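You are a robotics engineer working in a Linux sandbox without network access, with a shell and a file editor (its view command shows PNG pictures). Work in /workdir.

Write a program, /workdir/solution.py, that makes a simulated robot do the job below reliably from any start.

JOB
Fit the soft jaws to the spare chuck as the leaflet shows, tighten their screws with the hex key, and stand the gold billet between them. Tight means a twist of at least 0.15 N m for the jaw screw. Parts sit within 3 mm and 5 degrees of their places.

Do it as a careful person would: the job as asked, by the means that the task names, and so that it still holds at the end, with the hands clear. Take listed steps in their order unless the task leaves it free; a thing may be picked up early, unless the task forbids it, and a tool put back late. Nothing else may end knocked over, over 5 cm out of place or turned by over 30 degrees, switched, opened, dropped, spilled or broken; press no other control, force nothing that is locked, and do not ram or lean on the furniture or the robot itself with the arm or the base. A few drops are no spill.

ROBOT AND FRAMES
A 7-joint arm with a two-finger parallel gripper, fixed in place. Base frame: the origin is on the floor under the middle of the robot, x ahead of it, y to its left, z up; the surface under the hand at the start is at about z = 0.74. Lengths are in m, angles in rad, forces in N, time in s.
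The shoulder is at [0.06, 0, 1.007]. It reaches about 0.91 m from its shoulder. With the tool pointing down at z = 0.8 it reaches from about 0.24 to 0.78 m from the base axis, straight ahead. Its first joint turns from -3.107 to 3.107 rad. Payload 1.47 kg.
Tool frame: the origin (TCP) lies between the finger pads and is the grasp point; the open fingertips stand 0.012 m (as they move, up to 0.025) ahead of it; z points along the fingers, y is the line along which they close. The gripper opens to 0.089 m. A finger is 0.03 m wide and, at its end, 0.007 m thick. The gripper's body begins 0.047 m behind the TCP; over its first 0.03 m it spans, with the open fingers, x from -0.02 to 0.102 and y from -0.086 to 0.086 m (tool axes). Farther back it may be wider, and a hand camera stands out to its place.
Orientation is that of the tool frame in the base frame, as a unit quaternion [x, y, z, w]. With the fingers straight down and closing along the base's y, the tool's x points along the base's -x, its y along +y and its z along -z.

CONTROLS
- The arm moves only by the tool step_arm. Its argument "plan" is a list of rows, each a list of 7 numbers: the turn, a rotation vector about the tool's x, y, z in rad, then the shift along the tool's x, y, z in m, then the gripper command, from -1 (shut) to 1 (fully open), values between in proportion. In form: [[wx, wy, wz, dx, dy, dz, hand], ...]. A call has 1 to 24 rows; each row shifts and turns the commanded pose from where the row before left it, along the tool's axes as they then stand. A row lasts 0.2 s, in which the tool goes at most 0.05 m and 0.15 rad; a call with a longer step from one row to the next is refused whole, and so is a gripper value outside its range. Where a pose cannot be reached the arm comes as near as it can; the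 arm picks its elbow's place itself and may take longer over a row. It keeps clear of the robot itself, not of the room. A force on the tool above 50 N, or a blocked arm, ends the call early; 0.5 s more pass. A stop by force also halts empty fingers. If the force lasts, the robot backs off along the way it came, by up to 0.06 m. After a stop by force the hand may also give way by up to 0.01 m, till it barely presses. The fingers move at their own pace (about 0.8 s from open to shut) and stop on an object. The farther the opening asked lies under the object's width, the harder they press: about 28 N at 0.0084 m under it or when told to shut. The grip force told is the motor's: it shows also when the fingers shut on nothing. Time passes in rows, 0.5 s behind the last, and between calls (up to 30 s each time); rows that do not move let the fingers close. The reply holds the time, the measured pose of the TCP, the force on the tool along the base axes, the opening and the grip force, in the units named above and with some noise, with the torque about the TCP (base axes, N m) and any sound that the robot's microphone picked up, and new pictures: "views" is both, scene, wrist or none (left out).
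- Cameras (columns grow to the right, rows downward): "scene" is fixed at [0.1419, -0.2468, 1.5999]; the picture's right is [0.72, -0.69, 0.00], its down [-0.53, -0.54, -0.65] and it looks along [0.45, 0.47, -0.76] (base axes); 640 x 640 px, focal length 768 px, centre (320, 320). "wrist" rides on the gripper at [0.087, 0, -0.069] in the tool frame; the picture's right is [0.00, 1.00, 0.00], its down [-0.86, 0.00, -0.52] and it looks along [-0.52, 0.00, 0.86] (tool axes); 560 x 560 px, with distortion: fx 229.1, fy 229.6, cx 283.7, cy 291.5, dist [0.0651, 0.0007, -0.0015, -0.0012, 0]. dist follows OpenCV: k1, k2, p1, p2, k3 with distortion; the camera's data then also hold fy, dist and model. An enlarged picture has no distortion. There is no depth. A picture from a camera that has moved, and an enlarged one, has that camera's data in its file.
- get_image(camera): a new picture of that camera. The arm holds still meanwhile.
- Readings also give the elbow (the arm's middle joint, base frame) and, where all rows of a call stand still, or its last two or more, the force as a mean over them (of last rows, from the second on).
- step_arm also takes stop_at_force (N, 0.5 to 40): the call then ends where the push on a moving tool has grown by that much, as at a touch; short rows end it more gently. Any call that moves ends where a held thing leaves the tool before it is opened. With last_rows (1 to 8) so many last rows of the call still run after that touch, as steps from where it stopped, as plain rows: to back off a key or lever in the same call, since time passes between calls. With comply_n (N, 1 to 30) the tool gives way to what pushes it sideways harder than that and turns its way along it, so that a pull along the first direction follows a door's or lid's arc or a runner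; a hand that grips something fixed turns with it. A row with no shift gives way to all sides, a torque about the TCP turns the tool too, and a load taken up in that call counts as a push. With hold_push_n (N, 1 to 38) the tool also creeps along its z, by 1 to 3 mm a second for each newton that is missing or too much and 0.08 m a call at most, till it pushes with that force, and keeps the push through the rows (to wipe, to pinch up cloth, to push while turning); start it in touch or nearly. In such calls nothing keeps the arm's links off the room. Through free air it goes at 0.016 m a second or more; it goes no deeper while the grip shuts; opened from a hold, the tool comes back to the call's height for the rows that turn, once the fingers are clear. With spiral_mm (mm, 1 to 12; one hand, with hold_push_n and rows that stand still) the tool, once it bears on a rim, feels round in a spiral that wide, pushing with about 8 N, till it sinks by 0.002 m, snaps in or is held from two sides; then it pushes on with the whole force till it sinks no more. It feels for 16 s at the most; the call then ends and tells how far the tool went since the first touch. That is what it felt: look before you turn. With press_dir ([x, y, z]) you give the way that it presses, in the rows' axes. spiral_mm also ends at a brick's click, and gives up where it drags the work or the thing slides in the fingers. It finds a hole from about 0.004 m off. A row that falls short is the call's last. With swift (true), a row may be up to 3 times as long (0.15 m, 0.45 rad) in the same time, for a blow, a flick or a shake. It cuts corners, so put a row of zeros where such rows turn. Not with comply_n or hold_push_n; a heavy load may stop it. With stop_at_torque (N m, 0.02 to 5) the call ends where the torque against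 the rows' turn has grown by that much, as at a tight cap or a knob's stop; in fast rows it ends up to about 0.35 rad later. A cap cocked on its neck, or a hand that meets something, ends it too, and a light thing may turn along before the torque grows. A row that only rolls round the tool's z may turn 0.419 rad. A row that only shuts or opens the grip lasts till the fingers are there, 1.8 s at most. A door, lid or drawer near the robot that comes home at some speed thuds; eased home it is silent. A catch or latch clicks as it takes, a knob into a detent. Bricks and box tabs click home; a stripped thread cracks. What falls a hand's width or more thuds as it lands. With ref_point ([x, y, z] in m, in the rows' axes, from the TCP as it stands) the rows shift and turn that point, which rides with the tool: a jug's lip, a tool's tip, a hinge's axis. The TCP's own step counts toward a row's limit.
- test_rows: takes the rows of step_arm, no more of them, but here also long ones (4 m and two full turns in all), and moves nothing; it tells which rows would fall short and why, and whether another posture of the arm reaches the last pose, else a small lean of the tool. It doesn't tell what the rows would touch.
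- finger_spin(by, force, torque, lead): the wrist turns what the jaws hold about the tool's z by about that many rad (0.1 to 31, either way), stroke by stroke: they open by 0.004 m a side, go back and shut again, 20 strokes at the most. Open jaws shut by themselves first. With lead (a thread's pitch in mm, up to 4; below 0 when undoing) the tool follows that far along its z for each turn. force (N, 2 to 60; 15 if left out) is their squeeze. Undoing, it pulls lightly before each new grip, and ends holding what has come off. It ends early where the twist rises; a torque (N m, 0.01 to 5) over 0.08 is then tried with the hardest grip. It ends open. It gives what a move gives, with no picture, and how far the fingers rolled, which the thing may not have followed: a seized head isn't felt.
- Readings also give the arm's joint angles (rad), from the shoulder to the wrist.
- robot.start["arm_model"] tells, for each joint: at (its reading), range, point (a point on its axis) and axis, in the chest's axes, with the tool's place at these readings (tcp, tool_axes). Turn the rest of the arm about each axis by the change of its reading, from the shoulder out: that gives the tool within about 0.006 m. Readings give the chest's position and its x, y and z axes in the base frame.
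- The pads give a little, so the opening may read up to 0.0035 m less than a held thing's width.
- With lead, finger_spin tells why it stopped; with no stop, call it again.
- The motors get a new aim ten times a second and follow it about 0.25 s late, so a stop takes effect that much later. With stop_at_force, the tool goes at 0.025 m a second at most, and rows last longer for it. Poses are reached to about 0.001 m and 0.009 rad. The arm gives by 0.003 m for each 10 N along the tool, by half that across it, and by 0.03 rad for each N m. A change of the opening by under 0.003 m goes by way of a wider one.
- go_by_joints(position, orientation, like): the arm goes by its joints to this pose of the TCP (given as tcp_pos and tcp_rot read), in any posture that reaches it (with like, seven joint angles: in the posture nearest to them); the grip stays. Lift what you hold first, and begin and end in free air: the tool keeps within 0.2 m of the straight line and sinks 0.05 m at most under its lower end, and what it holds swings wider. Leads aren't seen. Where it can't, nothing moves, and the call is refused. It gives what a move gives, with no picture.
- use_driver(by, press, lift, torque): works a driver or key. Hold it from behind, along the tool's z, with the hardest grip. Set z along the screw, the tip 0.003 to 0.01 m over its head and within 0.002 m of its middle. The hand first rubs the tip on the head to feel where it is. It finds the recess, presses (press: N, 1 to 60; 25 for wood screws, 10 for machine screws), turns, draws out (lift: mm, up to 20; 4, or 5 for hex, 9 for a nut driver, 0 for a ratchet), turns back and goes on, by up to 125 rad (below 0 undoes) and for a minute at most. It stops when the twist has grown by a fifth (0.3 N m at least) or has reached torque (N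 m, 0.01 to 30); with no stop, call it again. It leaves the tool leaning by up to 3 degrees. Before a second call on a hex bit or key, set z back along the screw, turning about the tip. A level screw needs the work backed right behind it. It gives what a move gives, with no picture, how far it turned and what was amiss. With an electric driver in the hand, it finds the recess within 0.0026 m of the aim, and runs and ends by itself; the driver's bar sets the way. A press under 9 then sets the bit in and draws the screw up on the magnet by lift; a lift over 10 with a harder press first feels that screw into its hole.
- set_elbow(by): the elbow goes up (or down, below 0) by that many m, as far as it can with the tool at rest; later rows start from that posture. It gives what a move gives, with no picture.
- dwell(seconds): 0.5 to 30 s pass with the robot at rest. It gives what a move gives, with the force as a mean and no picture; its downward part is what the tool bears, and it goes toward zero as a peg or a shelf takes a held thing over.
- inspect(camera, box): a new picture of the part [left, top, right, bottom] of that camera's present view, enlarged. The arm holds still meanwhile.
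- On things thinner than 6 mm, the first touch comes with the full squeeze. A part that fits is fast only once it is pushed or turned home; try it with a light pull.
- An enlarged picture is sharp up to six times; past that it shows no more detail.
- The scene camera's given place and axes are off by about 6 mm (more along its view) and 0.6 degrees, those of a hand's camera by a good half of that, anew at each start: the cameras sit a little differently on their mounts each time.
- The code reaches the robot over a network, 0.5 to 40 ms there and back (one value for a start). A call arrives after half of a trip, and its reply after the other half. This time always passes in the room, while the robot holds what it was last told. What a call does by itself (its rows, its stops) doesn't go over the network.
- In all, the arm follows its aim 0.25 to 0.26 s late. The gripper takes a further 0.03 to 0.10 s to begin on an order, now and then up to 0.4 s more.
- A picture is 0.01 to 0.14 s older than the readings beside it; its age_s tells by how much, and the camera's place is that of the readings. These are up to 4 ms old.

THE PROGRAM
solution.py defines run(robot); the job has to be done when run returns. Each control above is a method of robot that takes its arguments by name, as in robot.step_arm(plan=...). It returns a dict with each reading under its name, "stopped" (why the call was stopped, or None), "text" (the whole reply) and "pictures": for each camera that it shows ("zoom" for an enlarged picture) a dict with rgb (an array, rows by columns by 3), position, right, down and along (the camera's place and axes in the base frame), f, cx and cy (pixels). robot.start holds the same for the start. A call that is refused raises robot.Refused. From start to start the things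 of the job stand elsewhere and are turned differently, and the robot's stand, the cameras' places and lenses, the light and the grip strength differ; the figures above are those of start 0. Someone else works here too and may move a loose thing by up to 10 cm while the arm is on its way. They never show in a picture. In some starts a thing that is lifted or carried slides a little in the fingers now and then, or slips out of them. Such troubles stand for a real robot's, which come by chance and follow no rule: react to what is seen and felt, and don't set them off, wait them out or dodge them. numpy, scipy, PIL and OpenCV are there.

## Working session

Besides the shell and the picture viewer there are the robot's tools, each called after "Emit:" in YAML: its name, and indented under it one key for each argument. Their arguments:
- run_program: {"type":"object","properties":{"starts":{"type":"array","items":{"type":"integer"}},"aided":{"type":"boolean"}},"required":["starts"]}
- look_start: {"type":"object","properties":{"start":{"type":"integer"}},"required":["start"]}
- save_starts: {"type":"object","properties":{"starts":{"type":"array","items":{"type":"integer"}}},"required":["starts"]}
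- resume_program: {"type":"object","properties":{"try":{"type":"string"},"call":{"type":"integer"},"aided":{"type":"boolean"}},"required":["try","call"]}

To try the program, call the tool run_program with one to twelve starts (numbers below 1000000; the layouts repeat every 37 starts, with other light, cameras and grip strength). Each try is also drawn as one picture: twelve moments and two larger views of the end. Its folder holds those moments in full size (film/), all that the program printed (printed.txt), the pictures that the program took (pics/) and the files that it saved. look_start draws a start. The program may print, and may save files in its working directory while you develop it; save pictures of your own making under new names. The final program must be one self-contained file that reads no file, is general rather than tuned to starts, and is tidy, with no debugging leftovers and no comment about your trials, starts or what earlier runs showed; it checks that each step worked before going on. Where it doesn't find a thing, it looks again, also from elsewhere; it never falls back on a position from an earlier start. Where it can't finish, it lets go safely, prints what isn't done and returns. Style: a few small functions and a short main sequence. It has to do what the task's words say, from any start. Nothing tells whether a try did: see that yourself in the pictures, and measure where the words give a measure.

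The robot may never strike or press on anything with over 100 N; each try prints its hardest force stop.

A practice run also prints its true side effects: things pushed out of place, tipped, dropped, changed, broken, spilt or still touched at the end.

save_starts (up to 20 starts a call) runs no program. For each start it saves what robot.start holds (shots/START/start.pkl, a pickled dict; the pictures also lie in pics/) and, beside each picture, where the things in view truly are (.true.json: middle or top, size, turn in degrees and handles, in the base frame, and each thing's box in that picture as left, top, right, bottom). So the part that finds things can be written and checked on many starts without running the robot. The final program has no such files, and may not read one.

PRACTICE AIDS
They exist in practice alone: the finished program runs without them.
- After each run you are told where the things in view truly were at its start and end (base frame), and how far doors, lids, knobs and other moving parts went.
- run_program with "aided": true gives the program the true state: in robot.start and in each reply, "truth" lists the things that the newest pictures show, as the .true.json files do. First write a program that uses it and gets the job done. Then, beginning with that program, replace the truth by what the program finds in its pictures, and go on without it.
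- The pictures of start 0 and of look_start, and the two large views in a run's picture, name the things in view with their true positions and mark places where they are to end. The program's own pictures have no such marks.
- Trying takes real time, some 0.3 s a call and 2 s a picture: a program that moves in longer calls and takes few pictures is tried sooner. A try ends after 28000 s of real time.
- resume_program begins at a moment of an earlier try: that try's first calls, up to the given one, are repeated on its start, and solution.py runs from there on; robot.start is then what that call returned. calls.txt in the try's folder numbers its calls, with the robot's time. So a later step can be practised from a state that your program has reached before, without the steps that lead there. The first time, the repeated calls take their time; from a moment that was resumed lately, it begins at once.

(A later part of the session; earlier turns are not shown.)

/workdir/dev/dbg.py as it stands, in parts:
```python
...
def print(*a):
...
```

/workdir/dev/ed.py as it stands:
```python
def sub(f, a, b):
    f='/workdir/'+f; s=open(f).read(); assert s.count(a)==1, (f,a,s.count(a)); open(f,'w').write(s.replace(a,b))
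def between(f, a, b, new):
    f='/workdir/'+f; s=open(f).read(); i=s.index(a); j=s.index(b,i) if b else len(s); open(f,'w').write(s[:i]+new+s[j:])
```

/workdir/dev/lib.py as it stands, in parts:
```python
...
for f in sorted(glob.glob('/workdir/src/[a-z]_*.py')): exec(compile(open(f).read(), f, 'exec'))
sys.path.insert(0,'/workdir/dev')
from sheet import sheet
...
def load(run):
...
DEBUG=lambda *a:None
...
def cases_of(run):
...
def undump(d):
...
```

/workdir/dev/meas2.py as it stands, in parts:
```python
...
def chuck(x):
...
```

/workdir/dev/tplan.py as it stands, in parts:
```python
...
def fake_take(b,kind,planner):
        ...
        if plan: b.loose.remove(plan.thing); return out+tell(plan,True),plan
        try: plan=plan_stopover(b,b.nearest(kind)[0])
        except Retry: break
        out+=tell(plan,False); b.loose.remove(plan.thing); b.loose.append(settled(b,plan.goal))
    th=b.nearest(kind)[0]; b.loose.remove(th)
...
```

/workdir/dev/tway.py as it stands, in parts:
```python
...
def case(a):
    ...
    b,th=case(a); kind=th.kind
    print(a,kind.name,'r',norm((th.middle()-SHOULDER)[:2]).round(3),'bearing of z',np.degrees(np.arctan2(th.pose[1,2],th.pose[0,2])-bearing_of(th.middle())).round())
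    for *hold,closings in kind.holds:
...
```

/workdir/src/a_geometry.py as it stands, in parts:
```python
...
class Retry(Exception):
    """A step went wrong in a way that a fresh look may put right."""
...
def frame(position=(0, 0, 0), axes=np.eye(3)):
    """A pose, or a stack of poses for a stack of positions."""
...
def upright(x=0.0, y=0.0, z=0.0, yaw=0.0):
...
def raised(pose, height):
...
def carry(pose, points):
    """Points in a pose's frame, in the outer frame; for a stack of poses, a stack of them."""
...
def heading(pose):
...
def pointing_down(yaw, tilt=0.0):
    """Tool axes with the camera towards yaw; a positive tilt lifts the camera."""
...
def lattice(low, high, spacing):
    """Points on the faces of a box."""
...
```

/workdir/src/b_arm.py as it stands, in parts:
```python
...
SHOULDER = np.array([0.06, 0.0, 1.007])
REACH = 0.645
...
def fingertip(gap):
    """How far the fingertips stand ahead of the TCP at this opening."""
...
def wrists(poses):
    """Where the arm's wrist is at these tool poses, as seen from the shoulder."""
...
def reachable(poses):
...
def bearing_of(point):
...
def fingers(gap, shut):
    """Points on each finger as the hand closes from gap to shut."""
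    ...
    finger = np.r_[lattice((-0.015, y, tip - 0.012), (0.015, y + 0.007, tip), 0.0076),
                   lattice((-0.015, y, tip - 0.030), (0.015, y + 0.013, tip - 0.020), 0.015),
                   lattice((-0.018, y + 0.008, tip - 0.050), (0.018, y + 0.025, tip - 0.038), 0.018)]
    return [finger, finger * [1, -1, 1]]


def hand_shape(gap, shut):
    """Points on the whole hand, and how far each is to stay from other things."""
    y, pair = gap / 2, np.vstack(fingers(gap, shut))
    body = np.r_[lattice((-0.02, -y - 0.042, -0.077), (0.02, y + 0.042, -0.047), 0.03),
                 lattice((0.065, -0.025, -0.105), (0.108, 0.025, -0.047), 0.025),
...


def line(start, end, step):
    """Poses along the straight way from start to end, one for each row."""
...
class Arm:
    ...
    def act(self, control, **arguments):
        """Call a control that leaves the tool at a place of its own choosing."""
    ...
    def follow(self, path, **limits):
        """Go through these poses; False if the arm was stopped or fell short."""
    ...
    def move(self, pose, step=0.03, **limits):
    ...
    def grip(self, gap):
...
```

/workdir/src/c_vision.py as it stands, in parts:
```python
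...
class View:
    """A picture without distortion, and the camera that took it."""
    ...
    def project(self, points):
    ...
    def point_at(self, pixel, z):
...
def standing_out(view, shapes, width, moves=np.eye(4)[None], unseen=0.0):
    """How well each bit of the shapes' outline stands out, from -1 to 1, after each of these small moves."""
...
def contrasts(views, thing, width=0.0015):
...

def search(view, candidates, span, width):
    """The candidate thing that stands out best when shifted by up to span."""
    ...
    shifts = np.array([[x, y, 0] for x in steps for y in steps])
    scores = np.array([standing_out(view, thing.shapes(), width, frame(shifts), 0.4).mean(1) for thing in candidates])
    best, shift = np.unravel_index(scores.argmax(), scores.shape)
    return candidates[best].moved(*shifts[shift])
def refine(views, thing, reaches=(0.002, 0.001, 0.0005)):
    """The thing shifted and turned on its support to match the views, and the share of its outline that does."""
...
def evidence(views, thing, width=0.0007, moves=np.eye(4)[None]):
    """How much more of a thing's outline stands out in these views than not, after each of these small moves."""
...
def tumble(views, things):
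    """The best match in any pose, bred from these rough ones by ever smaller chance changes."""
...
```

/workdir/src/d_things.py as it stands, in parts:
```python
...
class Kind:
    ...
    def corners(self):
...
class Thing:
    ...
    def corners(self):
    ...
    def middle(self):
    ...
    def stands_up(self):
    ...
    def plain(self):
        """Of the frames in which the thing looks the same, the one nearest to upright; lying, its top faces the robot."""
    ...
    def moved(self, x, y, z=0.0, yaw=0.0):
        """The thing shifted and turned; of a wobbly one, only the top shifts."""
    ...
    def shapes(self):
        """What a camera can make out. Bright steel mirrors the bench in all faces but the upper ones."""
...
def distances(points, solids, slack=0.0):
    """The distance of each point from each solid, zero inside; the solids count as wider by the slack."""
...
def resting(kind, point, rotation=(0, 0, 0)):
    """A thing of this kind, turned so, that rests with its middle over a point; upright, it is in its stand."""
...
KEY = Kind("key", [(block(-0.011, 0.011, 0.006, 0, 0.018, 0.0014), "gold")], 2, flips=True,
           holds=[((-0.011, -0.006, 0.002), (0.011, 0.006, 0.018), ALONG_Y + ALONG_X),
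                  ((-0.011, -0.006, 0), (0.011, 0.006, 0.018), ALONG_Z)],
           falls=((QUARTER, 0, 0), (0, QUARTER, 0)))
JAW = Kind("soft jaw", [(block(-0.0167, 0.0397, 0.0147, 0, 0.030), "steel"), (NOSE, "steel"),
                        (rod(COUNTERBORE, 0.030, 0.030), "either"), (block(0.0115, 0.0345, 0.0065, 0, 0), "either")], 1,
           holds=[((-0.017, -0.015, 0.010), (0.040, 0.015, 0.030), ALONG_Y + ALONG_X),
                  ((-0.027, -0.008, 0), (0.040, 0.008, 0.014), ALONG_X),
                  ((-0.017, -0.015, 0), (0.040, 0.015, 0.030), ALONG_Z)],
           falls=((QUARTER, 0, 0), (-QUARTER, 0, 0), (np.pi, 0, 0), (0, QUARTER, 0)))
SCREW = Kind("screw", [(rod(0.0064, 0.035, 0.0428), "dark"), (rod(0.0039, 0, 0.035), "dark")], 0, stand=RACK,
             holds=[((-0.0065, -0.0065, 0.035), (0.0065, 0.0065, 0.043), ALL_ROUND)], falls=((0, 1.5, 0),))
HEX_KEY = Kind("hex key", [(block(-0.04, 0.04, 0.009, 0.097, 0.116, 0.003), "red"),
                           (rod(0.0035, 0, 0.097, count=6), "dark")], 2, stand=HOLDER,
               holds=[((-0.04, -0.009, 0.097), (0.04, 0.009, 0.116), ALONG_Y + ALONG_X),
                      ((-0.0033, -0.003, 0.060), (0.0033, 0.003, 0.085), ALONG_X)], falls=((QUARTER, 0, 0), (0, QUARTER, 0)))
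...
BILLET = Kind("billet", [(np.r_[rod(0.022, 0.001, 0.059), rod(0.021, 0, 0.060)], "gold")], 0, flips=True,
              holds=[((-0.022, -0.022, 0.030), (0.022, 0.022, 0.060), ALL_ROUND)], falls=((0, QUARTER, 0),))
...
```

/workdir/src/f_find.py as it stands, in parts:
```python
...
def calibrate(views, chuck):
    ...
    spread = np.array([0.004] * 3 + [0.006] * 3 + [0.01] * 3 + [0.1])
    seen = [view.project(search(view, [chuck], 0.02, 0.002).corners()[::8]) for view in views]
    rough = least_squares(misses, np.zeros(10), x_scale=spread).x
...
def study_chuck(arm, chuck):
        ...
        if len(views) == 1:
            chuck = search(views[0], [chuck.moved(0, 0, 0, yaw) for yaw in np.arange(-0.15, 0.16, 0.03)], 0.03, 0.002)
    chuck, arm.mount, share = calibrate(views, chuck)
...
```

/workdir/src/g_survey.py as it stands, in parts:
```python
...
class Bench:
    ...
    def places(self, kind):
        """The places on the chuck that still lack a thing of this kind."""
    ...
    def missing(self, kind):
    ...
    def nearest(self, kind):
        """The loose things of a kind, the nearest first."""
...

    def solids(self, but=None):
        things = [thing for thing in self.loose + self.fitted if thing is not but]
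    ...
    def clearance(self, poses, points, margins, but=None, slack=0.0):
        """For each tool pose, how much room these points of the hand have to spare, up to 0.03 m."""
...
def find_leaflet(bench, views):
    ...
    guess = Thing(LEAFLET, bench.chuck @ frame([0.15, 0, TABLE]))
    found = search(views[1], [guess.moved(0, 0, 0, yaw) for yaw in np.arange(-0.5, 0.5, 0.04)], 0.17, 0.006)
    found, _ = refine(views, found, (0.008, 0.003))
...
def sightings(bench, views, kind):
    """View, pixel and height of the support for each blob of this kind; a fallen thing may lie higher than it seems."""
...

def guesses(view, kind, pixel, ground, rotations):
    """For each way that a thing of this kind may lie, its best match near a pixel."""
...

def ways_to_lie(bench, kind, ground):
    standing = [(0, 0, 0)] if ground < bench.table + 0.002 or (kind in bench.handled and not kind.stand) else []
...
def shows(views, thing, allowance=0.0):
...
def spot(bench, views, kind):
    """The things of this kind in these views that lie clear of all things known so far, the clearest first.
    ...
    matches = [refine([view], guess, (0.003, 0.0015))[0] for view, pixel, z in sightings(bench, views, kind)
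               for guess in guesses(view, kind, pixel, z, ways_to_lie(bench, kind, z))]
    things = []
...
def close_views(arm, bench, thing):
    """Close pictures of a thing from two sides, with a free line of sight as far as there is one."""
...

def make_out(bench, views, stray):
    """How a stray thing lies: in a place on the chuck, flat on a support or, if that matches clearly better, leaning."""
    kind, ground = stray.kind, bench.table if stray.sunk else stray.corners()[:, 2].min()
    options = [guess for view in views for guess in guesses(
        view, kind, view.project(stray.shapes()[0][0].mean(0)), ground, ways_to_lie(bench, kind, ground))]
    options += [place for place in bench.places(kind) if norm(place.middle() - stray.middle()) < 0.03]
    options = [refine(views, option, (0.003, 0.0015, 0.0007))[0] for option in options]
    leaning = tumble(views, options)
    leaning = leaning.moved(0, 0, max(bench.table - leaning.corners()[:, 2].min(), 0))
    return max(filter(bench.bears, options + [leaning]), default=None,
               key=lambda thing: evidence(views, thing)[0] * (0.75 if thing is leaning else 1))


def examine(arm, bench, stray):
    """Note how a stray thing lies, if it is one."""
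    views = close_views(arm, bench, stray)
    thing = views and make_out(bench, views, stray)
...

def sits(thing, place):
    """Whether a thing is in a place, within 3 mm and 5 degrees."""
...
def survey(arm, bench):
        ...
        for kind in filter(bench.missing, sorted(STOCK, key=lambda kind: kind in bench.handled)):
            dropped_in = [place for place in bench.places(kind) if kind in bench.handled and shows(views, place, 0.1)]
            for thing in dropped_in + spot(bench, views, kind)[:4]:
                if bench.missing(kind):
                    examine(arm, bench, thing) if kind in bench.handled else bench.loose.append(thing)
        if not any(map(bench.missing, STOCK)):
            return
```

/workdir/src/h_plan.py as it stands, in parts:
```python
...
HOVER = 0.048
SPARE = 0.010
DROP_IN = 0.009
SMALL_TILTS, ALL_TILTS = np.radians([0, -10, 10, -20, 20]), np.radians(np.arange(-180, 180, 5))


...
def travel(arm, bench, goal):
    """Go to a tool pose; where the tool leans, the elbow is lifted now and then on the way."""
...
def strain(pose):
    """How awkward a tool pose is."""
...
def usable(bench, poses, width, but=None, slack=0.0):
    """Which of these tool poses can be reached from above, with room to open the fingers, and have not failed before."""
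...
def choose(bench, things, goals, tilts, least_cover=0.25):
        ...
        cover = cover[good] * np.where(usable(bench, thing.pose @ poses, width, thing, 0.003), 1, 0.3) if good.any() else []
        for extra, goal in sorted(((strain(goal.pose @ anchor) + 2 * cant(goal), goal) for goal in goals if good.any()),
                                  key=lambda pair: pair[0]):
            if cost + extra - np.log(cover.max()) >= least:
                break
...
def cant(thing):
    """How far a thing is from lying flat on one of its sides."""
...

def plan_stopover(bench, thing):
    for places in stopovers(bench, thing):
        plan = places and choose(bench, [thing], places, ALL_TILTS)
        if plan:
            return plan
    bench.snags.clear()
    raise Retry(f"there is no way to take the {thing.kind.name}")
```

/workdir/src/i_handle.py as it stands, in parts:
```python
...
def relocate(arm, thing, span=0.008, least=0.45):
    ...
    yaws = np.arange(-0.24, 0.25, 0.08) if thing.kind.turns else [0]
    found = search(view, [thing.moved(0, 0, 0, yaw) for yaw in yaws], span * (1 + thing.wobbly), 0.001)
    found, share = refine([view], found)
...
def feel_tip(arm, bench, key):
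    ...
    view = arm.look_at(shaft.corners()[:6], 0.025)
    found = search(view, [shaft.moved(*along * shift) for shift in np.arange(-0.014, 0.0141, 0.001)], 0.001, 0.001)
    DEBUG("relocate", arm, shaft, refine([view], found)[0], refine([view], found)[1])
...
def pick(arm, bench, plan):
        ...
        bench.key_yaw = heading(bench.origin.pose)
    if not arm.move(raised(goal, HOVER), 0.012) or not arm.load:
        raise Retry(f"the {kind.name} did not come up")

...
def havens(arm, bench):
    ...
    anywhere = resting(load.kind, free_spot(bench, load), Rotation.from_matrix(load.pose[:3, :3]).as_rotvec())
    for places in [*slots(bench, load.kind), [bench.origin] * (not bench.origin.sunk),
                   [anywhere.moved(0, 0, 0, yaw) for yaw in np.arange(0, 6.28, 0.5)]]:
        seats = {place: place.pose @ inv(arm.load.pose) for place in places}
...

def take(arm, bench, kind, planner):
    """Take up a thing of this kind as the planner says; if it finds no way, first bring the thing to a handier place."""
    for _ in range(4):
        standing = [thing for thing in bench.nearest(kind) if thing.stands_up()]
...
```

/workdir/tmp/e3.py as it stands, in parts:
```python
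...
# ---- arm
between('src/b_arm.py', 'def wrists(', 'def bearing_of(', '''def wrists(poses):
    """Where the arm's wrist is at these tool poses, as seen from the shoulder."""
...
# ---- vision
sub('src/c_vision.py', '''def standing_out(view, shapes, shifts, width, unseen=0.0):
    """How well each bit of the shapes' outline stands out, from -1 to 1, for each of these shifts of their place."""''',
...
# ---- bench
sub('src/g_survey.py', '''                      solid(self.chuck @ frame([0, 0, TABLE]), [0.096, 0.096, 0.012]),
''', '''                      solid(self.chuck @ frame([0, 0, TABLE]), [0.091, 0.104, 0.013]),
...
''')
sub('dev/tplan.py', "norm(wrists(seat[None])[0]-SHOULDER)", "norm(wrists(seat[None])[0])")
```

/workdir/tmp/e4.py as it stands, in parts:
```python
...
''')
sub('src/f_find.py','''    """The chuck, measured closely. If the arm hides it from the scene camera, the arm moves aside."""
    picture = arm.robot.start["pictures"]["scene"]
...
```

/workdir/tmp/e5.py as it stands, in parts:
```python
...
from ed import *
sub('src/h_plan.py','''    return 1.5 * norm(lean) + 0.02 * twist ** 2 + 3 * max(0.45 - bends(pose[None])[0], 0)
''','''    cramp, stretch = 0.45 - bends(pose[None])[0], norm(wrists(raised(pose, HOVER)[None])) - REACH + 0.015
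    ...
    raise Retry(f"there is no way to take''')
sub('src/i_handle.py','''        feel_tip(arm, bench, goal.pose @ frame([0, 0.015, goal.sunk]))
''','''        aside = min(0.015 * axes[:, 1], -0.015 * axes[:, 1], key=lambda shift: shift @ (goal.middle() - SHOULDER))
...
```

View /workdir/tmp/a.png

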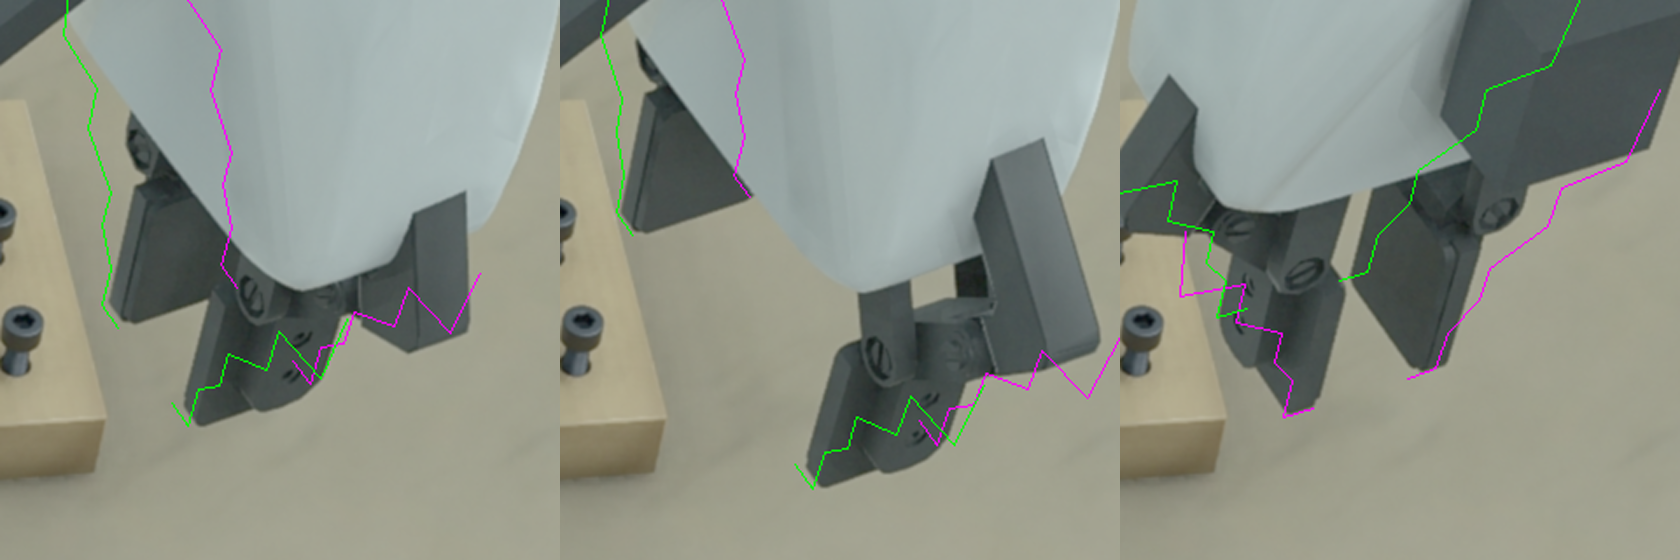

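```bash
cd /workdir; cp -r src tmp/src_030; cat > tmp/e6.py <<'EOF'
import sys; sys.path.insert(0,'/workdir/dev')
from ed import *
sub('src/b_arm.py','''                   lattice((-0.015, y, tip - 0.030), (0.015, y + 0.013, tip - 0.020), 0.015),
                   lattice((-0.018, y + 0.008, tip - 0.050), (0.018, y + 0.025, tip - 0.038), 0.018)]
''','''                   lattice((-0.015, y, tip - 0.030), (0.015, y + 0.007, tip - 0.020), 0.015),
                   lattice((-0.011, y + 0.018, tip - 0.030), (0.011, y + 0.018, tip - 0.015), 0.011),
                   lattice((-0.018, y + 0.008, tip - 0.050), (0.018, y + 0.020, tip - 0.038), 0.018)]
''')
sub('src/b_arm.py','''    y, pair = gap / 2, np.vstack(fingers(gap, shut))
''','''    y, elbow = gap / 2, fingertip(shut) - 0.052
    pair = np.vstack([*fingers(gap, shut), lattice((-0.008, -y - 0.042, elbow), (0.008, y + 0.042, elbow), 0.016)[:, :]])
''')
EOF
cat > tmp/e6.py <<'EOF'
import sys; sys.path.insert(0,'/workdir/dev')
from ed import *
sub('src/b_arm.py','''                   lattice((-0.015, y, tip - 0.030), (0.015, y + 0.013, tip - 0.020), 0.015),
                   lattice((-0.018, y + 0.008, tip - 0.050), (0.018, y + 0.025, tip - 0.038), 0.018)]
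''','''                   lattice((-0.015, y, tip - 0.030), (0.015, y + 0.007, tip - 0.020), 0.015),
                   lattice((-0.011, y + 0.018, tip - 0.030), (0.011, y + 0.018, tip - 0.015), 0.011),
                   lattice((-0.018, y + 0.008, tip - 0.050), (0.018, y + 0.020, tip - 0.038), 0.018)]
''')
sub('src/b_arm.py','''    y, pair = gap / 2, np.vstack(fingers(gap, shut))
''','''    y = gap / 2
    knuckles = list(product((-0.008, 0.008), (-y - 0.042, -y - 0.03, y + 0.03, y + 0.042), [fingertip(shut) - 0.052]))
    pair = np.vstack([*fingers(gap, shut), knuckles])
''')
# search over several views
sub('src/c_vision.py','''def search(view, candidates, span, width):''','''def search(views, candidates, span, width):''')
sub('src/c_vision.py','''    scores = np.array([standing_out(view, thing.shapes(), width, frame(shifts), 0.4).mean(1) for thing in candidates])
''','''    scores = np.array([sum(standing_out(view, thing.shapes(), width, frame(shifts), 0.4).mean(1) for view in views)
                       for thing in candidates])
''')
sub('src/f_find.py','search(view, [chuck], 0.02','search([view], [chuck], 0.02')
sub('src/f_find.py','search(views[0], [chuck.moved','search(views, [chuck.moved')
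sub('src/g_survey.py','search(views[1], [guess','search(views[1:2], [guess')
sub('src/i_handle.py','search(view, [thing.moved','search([view], [thing.moved')
sub('src/i_handle.py','search(view, [shaft.moved','search([view], [shaft.moved')
between('src/g_survey.py','def guesses(','def ways_to_lie','''def guesses(bench, views, kind, pixel, ground):
    """For each way that a thing of this kind may lie on this ground, its best match near a pixel of the first view."""
    for rotation in ways_to_lie(bench, kind, ground):
        thing, slender = resting(kind, [0, 0, ground], rotation), kind is SCREW and any(rotation)
        mark = thing.middle() if slender else thing.shapes()[0][0].mean(0)
        thing = Thing(kind, frame(-mark) @ thing.pose, thing.sunk)
        size = 1.3 * kind.height if slender else np.ptp(kind.parts[0][0], axis=0).max()
        turns = 1 if any(rotation) and kind is not KEY else kind.turns
        turned = [replace(thing, pose=upright(*views[0].point_at(pixel, mark[2]), yaw) @ thing.pose)
                  for yaw in (np.arange(0, 2 * np.pi / turns, 0.17) if turns else [0])]
        found = search(views, turned, 0.36 * size, min(0.06 * size, 0.002 if slender else 1))
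        yield from [found, found.moved(0, 0, 0, np.pi)] if slender else [found]


''')
sub('src/g_survey.py','guesses(view, kind, pixel, z, ways_to_lie(bench, kind, z))]','guesses(bench, [view], kind, pixel, z)]')
between('src/g_survey.py','def make_out(','def examine','''def make_out(bench, views, stray):
    """How a stray thing lies: in a place on the chuck, flat on a support or, if that matches clearly better, leaning."""
    kind, ground = stray.kind, bench.table if stray.sunk else stray.corners()[:, 2].min()
    mark = stray.shapes()[0][0].mean(0) if kind is not SCREW or stray.sunk else stray.middle()
    options = [guess for view in views for guess in guesses(bench, [view], kind, view.project(mark), ground)]
    for level in bench.levels(stray):
        options += guesses(bench, views, kind, views[0].project(mark + [0, 0, level - ground]), level)
    options += [place for place in bench.places(kind) if norm(place.middle() - stray.middle()) < 0.03]
    options = [refine(views, option, (0.003, 0.0015, 0.0007))[0] for option in options]
    leaning = tumble(views, options)
    leaning = leaning.moved(0, 0, max(bench.table - leaning.corners()[:, 2].min(), 0))
    return max(filter(bench.bears, options + [leaning]), default=None,
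               key=lambda thing: evidence(views, thing)[0] * (0.75 if thing is leaning else 1))


''')
sub('src/g_survey.py','''    def solids(self, but=None):''','''    def levels(self, thing):
        """The heights of the supports round a thing."""
        around = [thing.middle() + [x, y, 0] for x, y in product((-0.015, 0, 0.015), repeat=2)]
        plumbs = np.array([[[x, y, self.table + z] for z in np.arange(0.13, -0.001, -0.001)] for x, y, _ in around])
        inside = distances(plumbs, self.solids()).min(2) < 0.0002
        return np.unique(plumbs[0, inside.argmax(1), 2])

    def solids(self, but=None):''')
EOF
python3 tmp/e6.py; cat > dev/tspot.py <<'EOF'
from lib import *
# tspot.py run[:kindprefix] ... : redo the surveys for missing handled things offline; rank of the true one
NAMES = {KEY: 'brass drive key', JAW: 'soft jaw', SCREW: 'jaw screw', HEX_KEY: 'red-handled hex key', BILLET: 'anodized setting billet'}
for a in sys.argv[1:]:
    r,*ks=a.split(':'); L=load(r); seen=[]
    for c in cases_of(r):
        if c[0]!='survey' or len(c[2])>4: continue
        b=undump(c[3]); idx=[max(i for i in c[1] if np.allclose(L[i]['pic']['position'],t[:3,3])) for t in c[2]]
        views=[View(L[i]['pic'],c[4]) for i in idx]
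        b.loose=[th for th in b.loose if th.kind.holes or shows(views,th)]
        for kind in b.handled:
            if not b.missing(kind) or (ks and kind.name[:3] not in ks[0]): continue
            T={tuple(t['centre']) for i in idx for t in L[i]['truth'] if t['name']==NAMES[kind]}
            T=[np.array(t) for t in T if all(norm(th.middle()-t)>0.012 for th in b.loose+b.fitted if th.kind is kind)]
            if not T: print(r,L[idx[-1]]['n'],kind.name,'not in truth'); continue
            if any(norm(T[0]-s)<0.01 for s in seen): continue
            seen.append(T[0]); t0=time.time(); F=spot(b,views,kind)
            d=[min(norm(th.middle()-t) for t in T)*1000 for th in F]; rank=next((i for i,x in enumerate(d) if x<25+20*(kind is HEX_KEY)),None)
            print(r[2:],L[idx[-1]]['n'],kind.name,carry(inv(b.chuck),T[0])*1000//1,'rank',rank,'of',len(F),np.round(d[:4]),f'{time.time()-t0:.0f}s',flush=True)
EOF
cd dev; (python3 tspot.py 030_start{3,4,5,7,8,9,10}:scr 029_start11 028_start{17,3,4,5}:scr > ../tmp/o1 2>&1 &  python3 tex.py 030_start{3,4,5,7,8,9,10}:scr > ../tmp/o2 2>&1; wait); cat ../tmp/o1 ../tmp/o2
```

```text
0_start3 81 screw [ -33. -116.  -61.] rank 0 of 23 [  2.  98. 184. 198.] 15s
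0_start4 214 screw [-101.  -43.  -54.] rank 0 of 26 [ 8.  6. 72. 38.] 14s
0_start4 362 screw [-130.  -26.  -61.] rank 0 of 25 [  2. 104. 131. 146.] 14s
0_start5 511 screw [-128.  -55.  -61.] rank 0 of 31 [  2. 133.  27. 139.] 15s
0_start7 364 screw [-81. -73. -49.] rank 0 of 20 [  3.  94. 131.  92.] 15s
0_start8 70 screw [-176.  133.  -61.] rank 0 of 34 [  2. 268.  24. 186.] 14s
0_start8 173 screw [-153.  -64.  -61.] rank 0 of 31 [  2. 159.  26.  41.] 15s
0_start9 313 screw [-58. -18.   5.] rank 2 of 25 [ 66. 254.  16.   1.] 14s
0_start10 70 screw [-49. -20.   5.] rank 1 of 24 [185.   3.  16.  59.] 15s
9_start11 301 screw [ 113. -196.  -61.] rank 0 of 31 [  1.  23. 194. 191.] 17s
8_start17 605 screw [-21. -35.  34.] rank 21 of 25 [248. 356. 276. 343.] 14s
8_start17 729 screw [ -17. -318.  -61.] rank 0 of 33 [ 2. 56. 67. 26.] 15s
8_start3 282 screw [   7. -146.  -61.] rank 0 of 27 [  2. 135.  35.  22.] 14s
8_start3 369 screw [  49. -154.  -61.] rank 0 of 28 [  2. 160. 242. 167.] 15s
8_start4 577 screw [-130. -123.  -38.] rank 0 of 31 [ 2. 21. 19. 69.] 15s
8_start4 610 screw [-114.    3.  -61.] rank 0 of 31 [  2. 118.  24. 162.] 15s
start3 91 screw real [-1. -0.  0.] tilt 86/85 ev 42 c[0.86 0.64] 6s 
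start3 104 screw real [-9.  2.  0.] tilt 86/85 ev 28 c[0.76 0.44] 7s <<<
start4 226 screw real [-0.  3. -7.] tilt 86/64 ev 25 c[0.79 0.53] 6s <<<
start4 240 screw junk [ 26.  -0. -10.] tilt 122/0 ev 26 c[0.51 0.18] 7s 
start4 254 screw real [-0.  0.  1.] tilt 64/64 ev 37 c[0.72 0.81] 6s 
start4 374 screw real [-1.  0.  0.] tilt 86/85 ev 46 c[0.84 0.97] 5s 
start5 524 screw real [ 1. -1.  0.] tilt 86/85 ev 78 c[0.91 0.93] 5s 
start7 378 screw real [0. 1. 1.] tilt 86/83 ev 22 c[0.58 0.71] 7s 
start8 83 screw real [-0. -1.  0.] tilt 86/85 ev 64 c[0.78 0.97] 5s 
start8 188 screw real [-0. -0.  0.] tilt 86/85 ev 39 c[0.69 0.75] 6s 
start8 203 screw junk [  13. -123.   80.] tilt 86/85 ev 9 c[0.46 0.37] 6s 
start8 217 screw real [0. 0. 1.] tilt 84/85 ev 54 c[0.71 0.79] 5s 
start8 294 screw junk [-11.  -1.  19.] tilt 39/85 ev 21 c[0.66 0.6 ] 5s <<<
start9 327 screw junk [ 29. -33.  14.] tilt 86/85 ev 11 c[0.48 0.39] 7s 
start9 343 screw junk [170. -15.  -9.] tilt 72/0 ev 11 c[0.65 0.49] 6s 
start9 362 screw junk [-50. -29.  -5.] tilt 161/0 ev -12 c[0. 0.] 4s 
start9 381 screw junk [-25. -14.  -6.] tilt 145/0 ev -13 c[0.   0.01] 4s 
start9 438 screw real [26. 25.  6.] tilt 86/0 ev 24 c[0.61 0.65] 6s <<<
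start9 496 screw junk [18. 69. 14.] tilt 86/85 ev 8 c[-0.11  0.49] 5s 
start9 510 screw real [-0.  0.  0.] tilt 86/85 ev 73 c[0.99 0.82] 6s 
start9 635 screw junk [87. 98.  0.] tilt 86/85 ev -14 c[0.02 0.  ] 5s 
start9 726 screw junk [29. 11. -5.] tilt 81/0 ev 40 c[0.72 0.66] 6s <<<
start10 82 screw junk [ 24. -30.  -4.] tilt 86/0 ev 8 c[0.53 0.47] 6s 
start10 96 screw junk [ 20. -30.  15.] tilt 86/85 ev 2 c[0.44 0.39] 7s 
start10 124 screw real [ 2. -7. 15.] tilt 86/85 ev 5 c[ 0.98 -0.11] 6s <<<
start10 180 screw real [ 23. -26.   3.] tilt 89/0 ev 18 c[0.65 0.38] 6s <<<
start10 209 screw junk [ 76. 183. -42.] tilt 90/85 ev 22 c[0.76 0.41] 6s 
start10 240 screw real [ 22. -16. -10.] tilt 96/0 ev 18 c[0.36 0.4 ] 6s <<<
start10 331 screw junk [88. 92.  0.] tilt 86/85 ev -3 c[0.37 0.  ] 5s 
start10 387 screw real [29.  2.  2.] tilt 90/0 ev 9 c[0.56 0.36] 6s <<<
start10 625 screw junk [ 23. -31.   0.] tilt 91/0 ev 10 c[0.63 0.31] 5s 
start10 787 screw junk [30. 63. 31.] tilt 16/85 ev 9 c[0.4  0.23] 5s 
```

```bash
cd /workdir; cat > tmp/e7.py <<'EOF'
import sys; sys.path.insert(0,'/workdir/dev')
from ed import *
between('src/g_survey.py','def examine(','def sits(','''def track_down(arm, bench, kind, strays):
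    """Look closely at these strays, one by one, till all things of their kind are known again."""
    def note(thing):
        places = [place for place in bench.places(kind) if sits(thing, place)]
        bench.fitted += places
        bench.loose += [] if places else [thing]

    doubtful = {}
    for stray in strays:
        views = bench.missing(kind) and close_views(arm, bench, stray)
        thing = views and make_out(bench, views, stray)
        if views: DEBUG("examine", arm, stray, thing, views, bench)
        clarity = contrasts(views, thing).mean() if thing else 0
        if clarity > 0.72:
            note(thing.plain())
        elif clarity > 0.6:
            doubtful[clarity] = thing.plain()
    if doubtful and bench.missing(kind):
        note(doubtful[max(doubtful)])


''')
sub('src/g_survey.py','''            dropped_in = [place for place in bench.places(kind) if kind in bench.handled and shows(views, place, 0.1)]
            for thing in dropped_in + spot(bench, views, kind)[:4]:
                if bench.missing(kind):
                    examine(arm, bench, thing) if kind in bench.handled else bench.loose.append(thing)
''','''            if kind in bench.handled:
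                dropped_in = [place for place in bench.places(kind) if shows(views, place, 0.1)]
                track_down(arm, bench, kind, dropped_in + spot(bench, views, kind)[:4])
            else:
                bench.loose += spot(bench, views, kind)[:bench.missing(kind)]
''')
between('src/h_plan.py','def plan_stopover(',None,'''def plan_stopover(bench, thing):
    """The way to the best place where a thing can be put to be taken anew, or None."""
    if choose(bench, [thing], [thing], ALL_TILTS):
        plans = (choose(bench, [thing], places, ALL_TILTS) for places in stopovers(bench, thing) if places)
        return next(filter(None, plans), None)


def drag_merit(bench, thing, shift):
    """How much room and ease of reach a thing has after sliding by a shift; -inf if it would run into something."""
    foot, end = thing.corners()[:, 2].min(), thing.middle() + shift
    walls = [(into, half, radius) for into, half, radius in bench.solids(thing)
             if inv(into)[2, 3] + np.abs(into[:3, 2]) @ half > foot + 0.004]
    room = distances(carry(thing.pose, thing.kind.skin) + np.linspace(0, shift, 12)[:, None], walls).min(2)
    freedom = np.minimum(room, 0.003).sum(1)
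    if freedom.min() < freedom[0] - 0.002:
        return -np.inf
    falls = distances(np.r_[end[:2], foot], bench.solids(thing)).min() > 0.015
    remote = max(abs(norm((end - SHOULDER)[:2]) - 0.52) - 0.12, 0)
    return 10 * min(room[-1].min(), 0.035) - 4 * remote - 0.5 * norm(shift) - 0.3 * falls


def plan_drag(bench, thing):
    """A tool pose with the shut fingertips on top of a thing, and the best shift by which they can drag it, or None."""
    main = carry(thing.pose, thing.kind.parts[0][0])
    top = np.r_[main.mean(0)[:2], main[:, 2].max()]
    touches = [frame(top, pointing_down(bearing_of(top) + twist, tilt)) @ frame([0.015 * np.sign(tilt), 0, -fingertip(0)])
               for twist in np.arange(-2.4, 2.5, 0.4) for tilt in (0, 0.35, -0.35, 0.7, -0.7, 1.0)]
    touches = np.array(sorted(touches, key=strain))
    touches = touches[usable(bench, touches, -SPARE, thing)]
    shifts = [length * np.array([np.cos(a), np.sin(a), 0]) for a in np.arange(0, 6.28, np.pi / 12)
              for length in (0.015, 0.03, 0.05, 0.08, 0.14)]
    merits = np.array([drag_merit(bench, thing, shift) for shift in shifts])
    for k in np.argsort(-merits)[:np.isfinite(merits).sum() if len(touches) else 0]:
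        good = np.all([usable(bench, frame(share * shifts[k]) @ touches, -SPARE, thing) for share in (0.25, 0.5, 0.75, 1)], 0)
        if good.any():
            return touches[good][0], shifts[k]


''')
sub('src/h_plan.py','''        for extra, goal in sorted(((strain(goal.pose @ anchor) + 2 * cant(goal), goal) for goal in goals if good.any()),
                                  key=lambda pair: pair[0]):
''','''        ends = [goal for goal in goals if good.any() and (width > THIN or not goal.sunk)]
        for extra, goal in sorted(((strain(goal.pose @ anchor) + 2 * cant(goal), goal) for goal in ends), key=lambda pair: pair[0]):
''')
sub('src/h_plan.py','''DROP_IN = 0.009
''','''DROP_IN = 0.009
THIN = 0.009              # a hold this thin lets the thing swing, so it won't do for aiming at a hole
''')
sub('src/i_handle.py','''    for places in [*slots(bench, load.kind), [bench.origin] * (not bench.origin.sunk),
''','''    for places in [*(slots(bench, load.kind) if arm.gap > THIN else ()), [bench.origin] * (not bench.origin.sunk),
''')
sub('src/i_handle.py','''    if not arm.move(raised(goal, HOVER), 0.012) or not arm.load:
''','''    lift = np.array(line(arm.aim, raised(goal, max(HOVER, plan.thing.sunk + 0.042)), 0.012))
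    if not arm.follow(lift[norm(wrists(lift), axis=1) < REACH + 0.003]) or not arm.load:
''')
between('src/i_handle.py','def take(',None,'''def drag(arm, bench, thing):
    """Press on a thing that the fingers cannot get round, drag it to a better place and see how it then lies."""
    plan = not thing.sunk and plan_drag(bench, thing)
    if not plan:
        bench.snags.clear()
        raise Retry(f"there is no way to take the {thing.kind.name}")
    touch, shift = plan
    arm.grip(0)
    travel(arm, bench, raised(touch, HOVER))
    bench.loose.remove(thing)
    bench.handled.add(thing.kind)
    bench.snags.append(touch)
    if not arm.move(raised(touch, -0.010), 0.005, stop_at_force=3):
        row = [0, 0, 0, *(shift @ arm.aim[:3, :3] / 24).tolist(), arm.hand]
        arm.act("step_arm", plan=[row] * 24, hold_push_n=4, press_dir=(-arm.aim[2, :3]).tolist(), stop_at_force=15)
    DEBUG("dragged", arm, (shift * 1000).round(), ((arm.pose - touch)[:3, 3] * 1000).round(), f"tilt {np.degrees(np.arccos(-touch[2,2])):.0f}")
    arm.move(raised(arm.aim, HOVER), 0.012)
    track_down(arm, bench, thing.kind, [thing.moved(*shift * (0.5 if thing.kind is SCREW else 1))])


def take(arm, bench, kind, planner):
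    """Take up a thing of this kind as the planner says; if it finds no way, first bring the thing to a handier place."""
    for _ in range(6):
        things = bench.nearest(kind)
        standing = [thing for thing in things if thing.stands_up()]
        plan = standing and planner(standing)
        if plan:
            pick(arm, bench, plan)
            return plan.goal
        plan = plan_stopover(bench, things[0])
        if plan:
            pick(arm, bench, plan)
            bench.loose.append(put(arm, bench, plan.goal))
        else:
            drag(arm, bench, things[0])
    raise Retry(f"the {kind.name} could not be taken up")


''')
sub('dev/tplan.py','''    for _ in range(4):''','''    for _ in range(6):''')
sub('dev/tplan.py','''        try: plan=plan_stopover(b,b.nearest(kind)[0])
        except Retry: break
''','''        th=b.nearest(kind)[0]; plan=plan_stopover(b,th)
        if not plan:
            d=not th.sunk and plan_drag(b,th)
            if not d: break
            out+=f'drag[t{np.degrees(np.arccos(-d[0][2,2])):.0f} {(d[1]@b.chuck[:3,:2]*1000).round()}] '; b.loose.remove(th); b.loose.append(th.moved(*d[1])); continue
''')
between('dev/tway.py',"    print(a,kind.name",None,'''    t=time.time(); pl=(lambda keys: plan_driver(b,keys[0])) if kind is HEX_KEY else (lambda things: choose(b, things, variants(b.places(kind)), SMALL_TILTS,0.35))
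    b.nearest=lambda k,b=b,others=b.loose[:-1]: [x for x in b.loose if x not in others]
    print(a,kind.name,fake_take(b,kind,pl)[0],f'{time.time()-t:.0f}s',flush=True)
''')
EOF
python3 tmp/e7.py; cd dev; (python3 tway.py 030_start3:104 030_start3:391 030_start6:128 030_start6:258 030_start7:87 030_start7:378 030_start4:374 030_start5:524 030_start5:81 030_start5:239 030_start8:217 > ../tmp/o1 2>&1 & python3 tplan.py 0 1 3 6 11 12 17 21 25 30 > ../tmp/o2 2>&1; wait); cat ../tmp/o1 ../tmp/o2
```

```text
030_start3:104 screw drag[t20 [ 13. -48.]] scr[S t1/1 w13 d4 c4] scr[S t26/60 w13 d12 c0]  25s
030_start3:391 hex key drag[t20 [-14.   4.]] drag[t20 [-56.  57.]] hex[S t31/60 w80 d18 c0]  28s
030_start6:128 soft jaw drag[t20 [14. -4.]] sof[S t5/5 w67 d27 c0] sof[S t15/52 w67 d10 c22] sof[S t5/62 w67 d16 c23]  85s
030_start6:258 key drag[t20 [48. 13.]] key[S t5/62 w22 d0 c23]  16s
030_start7:87 hex key drag[t40 [ 0. 50.]] drag[t40 [-35.  35.]] drag[t40 [-14.  -4.]] drag[t40 [14.  4.]] drag[t40 [-14.  -4.]] drag[t40 [14.  4.]] FAIL(hex key r0.806)  24s
030_start7:378 screw drag[t0 [-77.  21.]] scr[S t3/2 w13 d3 c17] scr[S t30/60 w13 d11 c0]  20s
030_start4:374 screw drag[t0 [-43.  25.]] scr[S t1/1 w13 d4 c4] scr[S t26/60 w13 d12 c0]  27s
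030_start5:524 screw scr[S t61/25 w13 d10 c0]  20s
030_start5:81 hex key hex[S t35/55 w80 d13 c0]  14s
030_start5:239 hex key hex[S t2/0 w7 d44 c0] hex[S t30/60 w80 d14 c0]  23s
030_start8:217 screw FAIL(screw r0.415)  11s
0 r0.604: key[S t10/10 w12 d13 c0] sof[S t45/45 w30 d15 c0] wrist 0.610 room 0.030  24s
1 r0.574: wrist 0.581 room 0.030  8s
3 r0.584: wrist 0.592 room 0.030  7s
6 r0.531: wrist 0.544 room 0.030  8s
11 r0.630: hex[S t35/35 w80 d25 c0] wrist 0.636 room 0.030 hex[t35/35 w80 d25 c0]  29s
12 r0.573: sof[S t35/35 w30 d18 c0] wrist 0.580 room 0.030  14s
17 r0.595: key[S t20/20 w12 d11 c0] sof[S t40/40 w30 d17 c0] sof[S t50/50 w67 d16 c0] wrist 0.599 room 0.030  34s
21 r0.579: wrist 0.586 room 0.030  9s
25 r0.563: hex[S t5/5 w80 d25 c0] wrist 0.572 room 0.030 hex[t5/5 w80 d25 c0]  15s
30 r0.605: sof[S t35/35 w30 d18 c0] hex[S t20/20 w80 d26 c0] wrist 0.610 room 0.030 hex[t20/20 w80 d26 c0]  24s
```

```bash
cd /workdir/dev; python3 - <<'EOF'
from tway import *
for a in ('030_start8:217','030_start8:336'):
    b,th=case(a)
    main = carry(th.pose, th.kind.parts[0][0]); top = np.r_[main.mean(0)[:2], main[:, 2].max()]
    print(carry(inv(b.chuck),top)*1000,[(t.kind.name,(carry(inv(b.chuck),t.middle())*1000).round(),round(np.degrees(heading(inv(b.chuck)@t.pose)))) for t in b.loose if norm(t.middle()-top)<0.1])
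    T=np.array([frame(top, pointing_down(bearing_of(top) + twist, tilt)) @ frame([0.015 * np.sign(tilt), 0, -fingertip(0)]) for twist in np.arange(-2.4, 2.5, 0.4) for tilt in (0, 0.35, -0.35, 0.7, -0.7, 1.0)])
    print((b.clearance(T,*hand_shape(0,-SPARE),th)*1000).round().reshape(-1,6).T, reachable(T).sum())
    print(np.array([drag_merit(b,th,length * np.array([np.cos(a), np.sin(a), 0])) for a in np.arange(0, 6.28, np.pi / 12) for length in (0.015, 0.05)]).reshape(-1,2).T, plan_drag(b,th))
EOF
python3 show.py 400 030_start8:217,336,328
```

```text
[-138.79  -72.34  -52.68] [('screw', array([-124., -149.,  -39.]), 88), ('screw rack', array([-123., -150.,  -52.]), 119), ('screw', array([-152.,  -62.,  -59.]), -39)]
[[ -2.  -2.  -2.  -2.  -2.  -2.  -2.  -2.  -2.  -2.  -2.  -2.  -2.]
 [ -2.  -2.  -2.  -2.  -2.  -2.  -2.  -2.  -2.  -0.  -1.  -2.  -2.]
 [ -2.  -0.  -1.  -2.  -2.  -5.  -5.  -5.  -5.  -2.  -2.  -2.  -2.]
 [ -5.  -2.  -2.  -2.  -2.  -2.  -2.  -2.  -2.  -2.  -2.  -2.  -5.]
 [ -2.  -5.  -5.  -5.  -5.  -5.  -5.  -5.  -5.  -2.  -2.  -2.  -2.]
 [-13.  -5.  -2.  -2.  -2.  -2.  -2.  -2.  -5.  -2.  -9.  -5.  -5.]] 61
[[ 0.11  0.13  0.13  0.13  0.11  0.09  0.05  0.02 -0.01  -inf  -inf  -inf  -inf  -inf  -inf  -inf  -inf  -inf  0.04  0.06  0.08  0.09  0.09  0.1 ]
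 [ 0.33  0.33  0.33  0.31  0.27  0.22  0.08 -0.04 -0.15  -inf  -inf  -inf  -inf  -inf  -inf  -inf  -inf  -inf  -inf  -inf -0.03  0.03  0.13  0.25]] None
[-167.27  -54.33  -52.68] [('screw', array([-153.,  -62.,  -59.]), 149)]
[[12. 12. 12. 12.  2.  3.  2. 12. 12. 12. 12. 12. 12.]
 [11.  6.  5.  5.  7. 12. 12. 12. 12. 12. 12. 12. 12.]
 [12. 12. -1.  4. -4. -5. -5. -5. 10.  5.  5.  5.  8.]
 [ 6. 12. 11. 11. 12. 12. 12. 12. 12. 11. 12.  2. -5.]
 [ 3. -5. -5. -5. -5. -5. -5. -5.  3.  3.  3.  3.  3.]
 [-5. 12. 12. 12. 12. 12. 12.  5.  2. -1. -5. -2. -5.]] 59
[[ 0.13  0.13  0.14  0.13  0.12  0.09  0.06  0.02 -0.01  -inf  -inf  -inf  -inf  -inf  -inf  -inf -0.01  0.02  0.05  0.08  0.11  0.12  0.12  0.12]
 [ 0.33  0.33  0.33  0.31  0.26  0.21  0.08 -0.05 -0.14  -inf  -inf  -inf  -inf  -inf  -inf  -inf  -inf  -inf  -inf  -inf  -inf  0.03  0.13  0.25]] (array([[ 0.38, -0.92,  0.  ,  0.22],
       [-0.92, -0.38,  0.  , -0.37],
       [ 0.  ,  0.  , -1.  ,  0.78],
       [ 0.  ,  0.  ,  0.  ,  1.  ]]), array([0.05, 0.  , 0.  ]))
```

View /workdir/tmp/a.png

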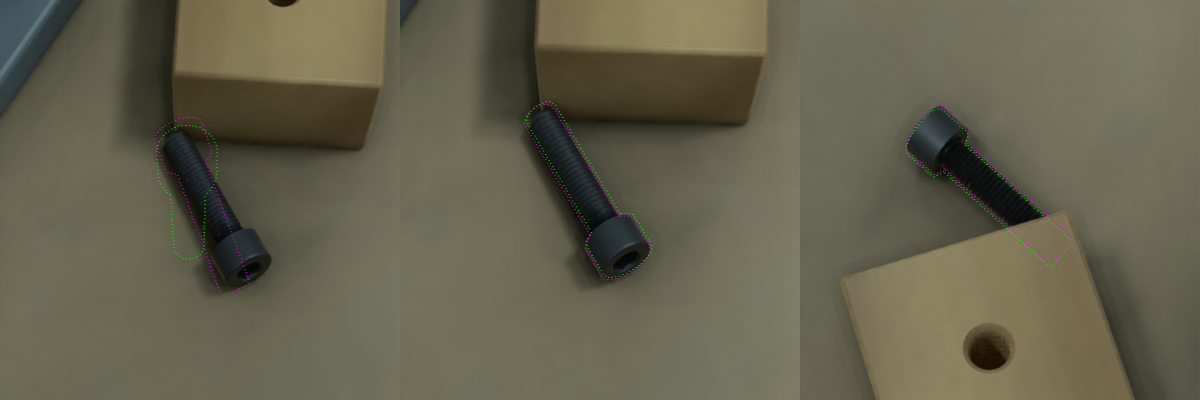

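```bash
cd /workdir; cat > tmp/e8.py <<'EOF'
import sys; sys.path.insert(0,'/workdir/dev')
from ed import *
between('src/h_plan.py','def plan_drag(','    shifts = [length','''def ridge(thing):
    """Points on top of a thing's chief parts: their middles first, then towards their ends."""
    for share, (corners, _) in product((0, 0.7, -0.7), thing.kind.parts[:2]):
        placed = carry(thing.pose, corners)
        spread = (placed - placed.mean(0))[:, :2]
        length = np.linalg.svd(spread)[2][0]
        yield np.r_[placed.mean(0)[:2] + share * length * (spread @ length).max(), placed[:, 2].max()]


def plan_drag(bench, thing):
    """A tool pose with the shut fingertips on top of a thing, and the best shift by which they can drag it, or None."""
    stances = [frame(axes=pointing_down(bearing_of(thing.middle()) + twist, tilt)) @ frame([0.015 * np.sign(tilt), 0, -fingertip(0)])
               for twist in np.arange(-2.4, 2.5, 0.4) for tilt in (0, 0.35, -0.35, 0.7, -0.7, 1.0)]
    touches = np.array([pose for top in ridge(thing) for pose in sorted(frame(top) @ stances, key=strain)])
    touches = touches[usable(bench, touches, -SPARE, thing)]
''')
EOF
python3 tmp/e8.py; cd dev; python3 tway.py 030_start8:217 030_start3:104 030_start6:258;  cd ..; cat > tmp/x.py <<'EOF'
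EOF
(cat dev/drops.py; echo 'PLANS = [((SCREW, HEX_KEY), ()), ((HEX_KEY, SCREW), ()), ((JAW, KEY), ()), ((KEY, JAW), ())]') > tmp/x.py; dev/build.sh tmp/x.py
```

```text
030_start8:217 screw drag[t0 [ 0. 50.]] scr[S t1/1 w13 d4 c4] scr[S t26/60 w13 d12 c0]  33s
030_start3:104 screw drag[t20 [ 13. -48.]] scr[S t1/1 w13 d4 c4] scr[S t26/60 w13 d12 c0]  19s
030_start6:258 key drag[t20 [48. 13.]] key[S t5/62 w22 d0 c23]  14s
```

```bash
cd /workdir; cat > tmp/e9.py <<'EOF'
import sys; sys.path.insert(0,'/workdir/dev')
from ed import *
between('src/g_survey.py','    matches = [refine(','    things = []\n','''    rough = [(view, guess) for view, pixel, z in sightings(bench, views, kind) for guess in guesses(bench, [view], kind, pixel, z)]
    rough.sort(key=lambda pair: -contrasts(pair[:1], pair[1], 0.003)[0])
    matches = [refine([view], guess, (0.003, 0.0015))[0] for view, guess in rough[:32]]
''')
EOF
python3 tmp/e9.py; cd dev;  (python3 tspot.py 030_start{3,4,5,6,7} > ../tmp/o1 2>&1 &  python3 tspot.py 030_start{8,9,10} 029_start54 028_start17 > ../tmp/o2 2>&1; wait); cat ../tmp/o1 ../tmp/o2 | cut -c1-100
```

```text
0_start3 81 screw [ -33. -116.  -61.] rank 0 of 14 [  2.  98. 198. 292.] 12s
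0_start3 215 billet [ 33. -60.  30.] rank 0 of 2 [ 1. 58.] 5s
0_start3 265 billet [ 4. -8. 23.] rank 0 of 1 [1.] 5s
0_start3 380 hex key [ 175. -239.  -57.] rank 0 of 15 [  5.  41.  35. 391.] 12s
0_start4 75 soft jaw [35. 40. 15.] rank 0 of 14 [  1. 393. 165. 197.] 34s
0_start4 123 soft jaw [44.  9. 29.] rank 1 of 13 [365.   9. 335. 137.] 33s
0_start4 214 screw [-101.  -43.  -54.] rank 0 of 16 [ 8.  6. 72. 38.] 11s
0_start4 362 screw [-130.  -26.  -61.] rank 0 of 12 [  2. 104. 146. 203.] 12s
0_start5 70 hex key [ 47. -90.   9.] rank 0 of 10 [ 7. 38. 28. 72.] 10s
0_start5 138 hex key [ 119. -331.   23.] rank 1 of 14 [249.  32. 450. 280.] 11s
0_start5 322 hex key [  53. -335.  -57.] rank 0 of 11 [ 16.  15.  35. 453.] 10s
0_start5 352 billet [  88. -139.  -36.] rank 0 of 1 [1.] 6s
0_start5 396 billet [-12.  -1.  23.] rank 0 of 1 [16.] 6s
0_start5 511 screw [-128.  -55.  -61.] rank 0 of 19 [  2. 133.  27. 139.] 12s
0_start6 73 soft jaw [ -9. 177. -51.] rank 0 of 13 [  1. 541. 508. 310.] 33s
0_start6 118 soft jaw [ 124. -258.  -51.] rank 0 of 12 [  1. 100.  76. 239.] 31s
0_start6 244 key [ 4. 51.  6.] rank 0 of 9 [  0. 330. 327. 334.] 7s
0_start7 77 hex key [ 68. 267. -57.] rank 0 of 8 [ 15. 395.  32. 160.] 14s
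0_start7 203 billet [  22. -165.  -44.] rank 0 of 2 [  2. 358.] 5s
0_start7 286 billet [  15. -180.  -36.] rank 0 of 2 [  1. 375.] 6s
0_start7 364 screw [-81. -73. -49.] rank 0 of 15 [  3.  94. 131. 136.] 12s
0_start8 70 screw [-176.  133.  -61.] rank 0 of 19 [  2. 268.  24. 186.] 11s
0_start8 173 screw [-153.  -64.  -61.] rank 0 of 16 [  2. 159.  26.  41.] 11s
0_start8 479 hex key [   9. -336.  -23.] rank 0 of 21 [  4.  45. 453. 217.] 13s
0_start9 66 soft jaw [43.  4. 29.] rank 1 of 14 [355.   1. 332. 163.] 33s
0_start9 120 soft jaw [ 34. -55.  15.] rank 2 of 15 [291. 274.  20. 311.] 35s
0_start9 156 soft jaw [ 135. -179.  -51.] rank 0 of 13 [  1. 172. 147.  97.] 34s
0_start9 248 soft jaw [ -24. -246.  -51.] rank 0 of 8 [  2.  26. 131. 129.] 35s
0_start9 313 screw [-58. -18.   5.] rank 2 of 20 [ 66. 254.  16.   1.] 12s
0_start10 70 screw [-49. -20.   5.] rank 1 of 16 [185.   3.  16.  59.] 12s
9_start54 102 key [-94. 122. -56.] rank 0 of 2 [  0. 214.] 7s
9_start54 148 key [-102.  150.  -61.] rank 0 of 6 [  2. 239. 142. 325.] 7s
9_start54 194 key [-131.  150.  -61.] rank 0 of 3 [  0. 260. 230.] 6s
9_start54 245 key [-109.  116.  -61.] rank 0 of 4 [  1. 224. 282. 195.] 6s
8_start17 121 key [-34. 262. -55.] rank 0 of 5 [  1. 292. 326. 341.] 6s
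8_start17 275 soft jaw [69. 22. 31.] rank None of 17 [ 31. 457. 438. 102.] 31s
8_start17 304 soft jaw [ 31. 377. -51.] rank 0 of 12 [  2.  27.   1. 439.] 30s
8_start17 521 soft jaw [-42. 307. -51.] rank 3 of 15 [ 27. 729. 703.   2.] 29s
8_start17 605 screw [-21. -35.  34.] rank 20 of 21 [248. 356. 276. 343.] 11s
8_start17 729 screw [ -17. -318.  -61.] rank 0 of 22 [ 2. 56. 67. 26.] 11s
8_start17 1592 hex key [ -44. -145.  -57.] rank 0 of 14 [14. 16. 69. 33.] 11s
8_start17 1632 hex key [-359. -340.  -57.] rank None of 9 [331. 568. 609. 318.] 12s
8_start17 1922 billet [  53. -175.  -36.] rank 0 of 1 [1.] 5s
```

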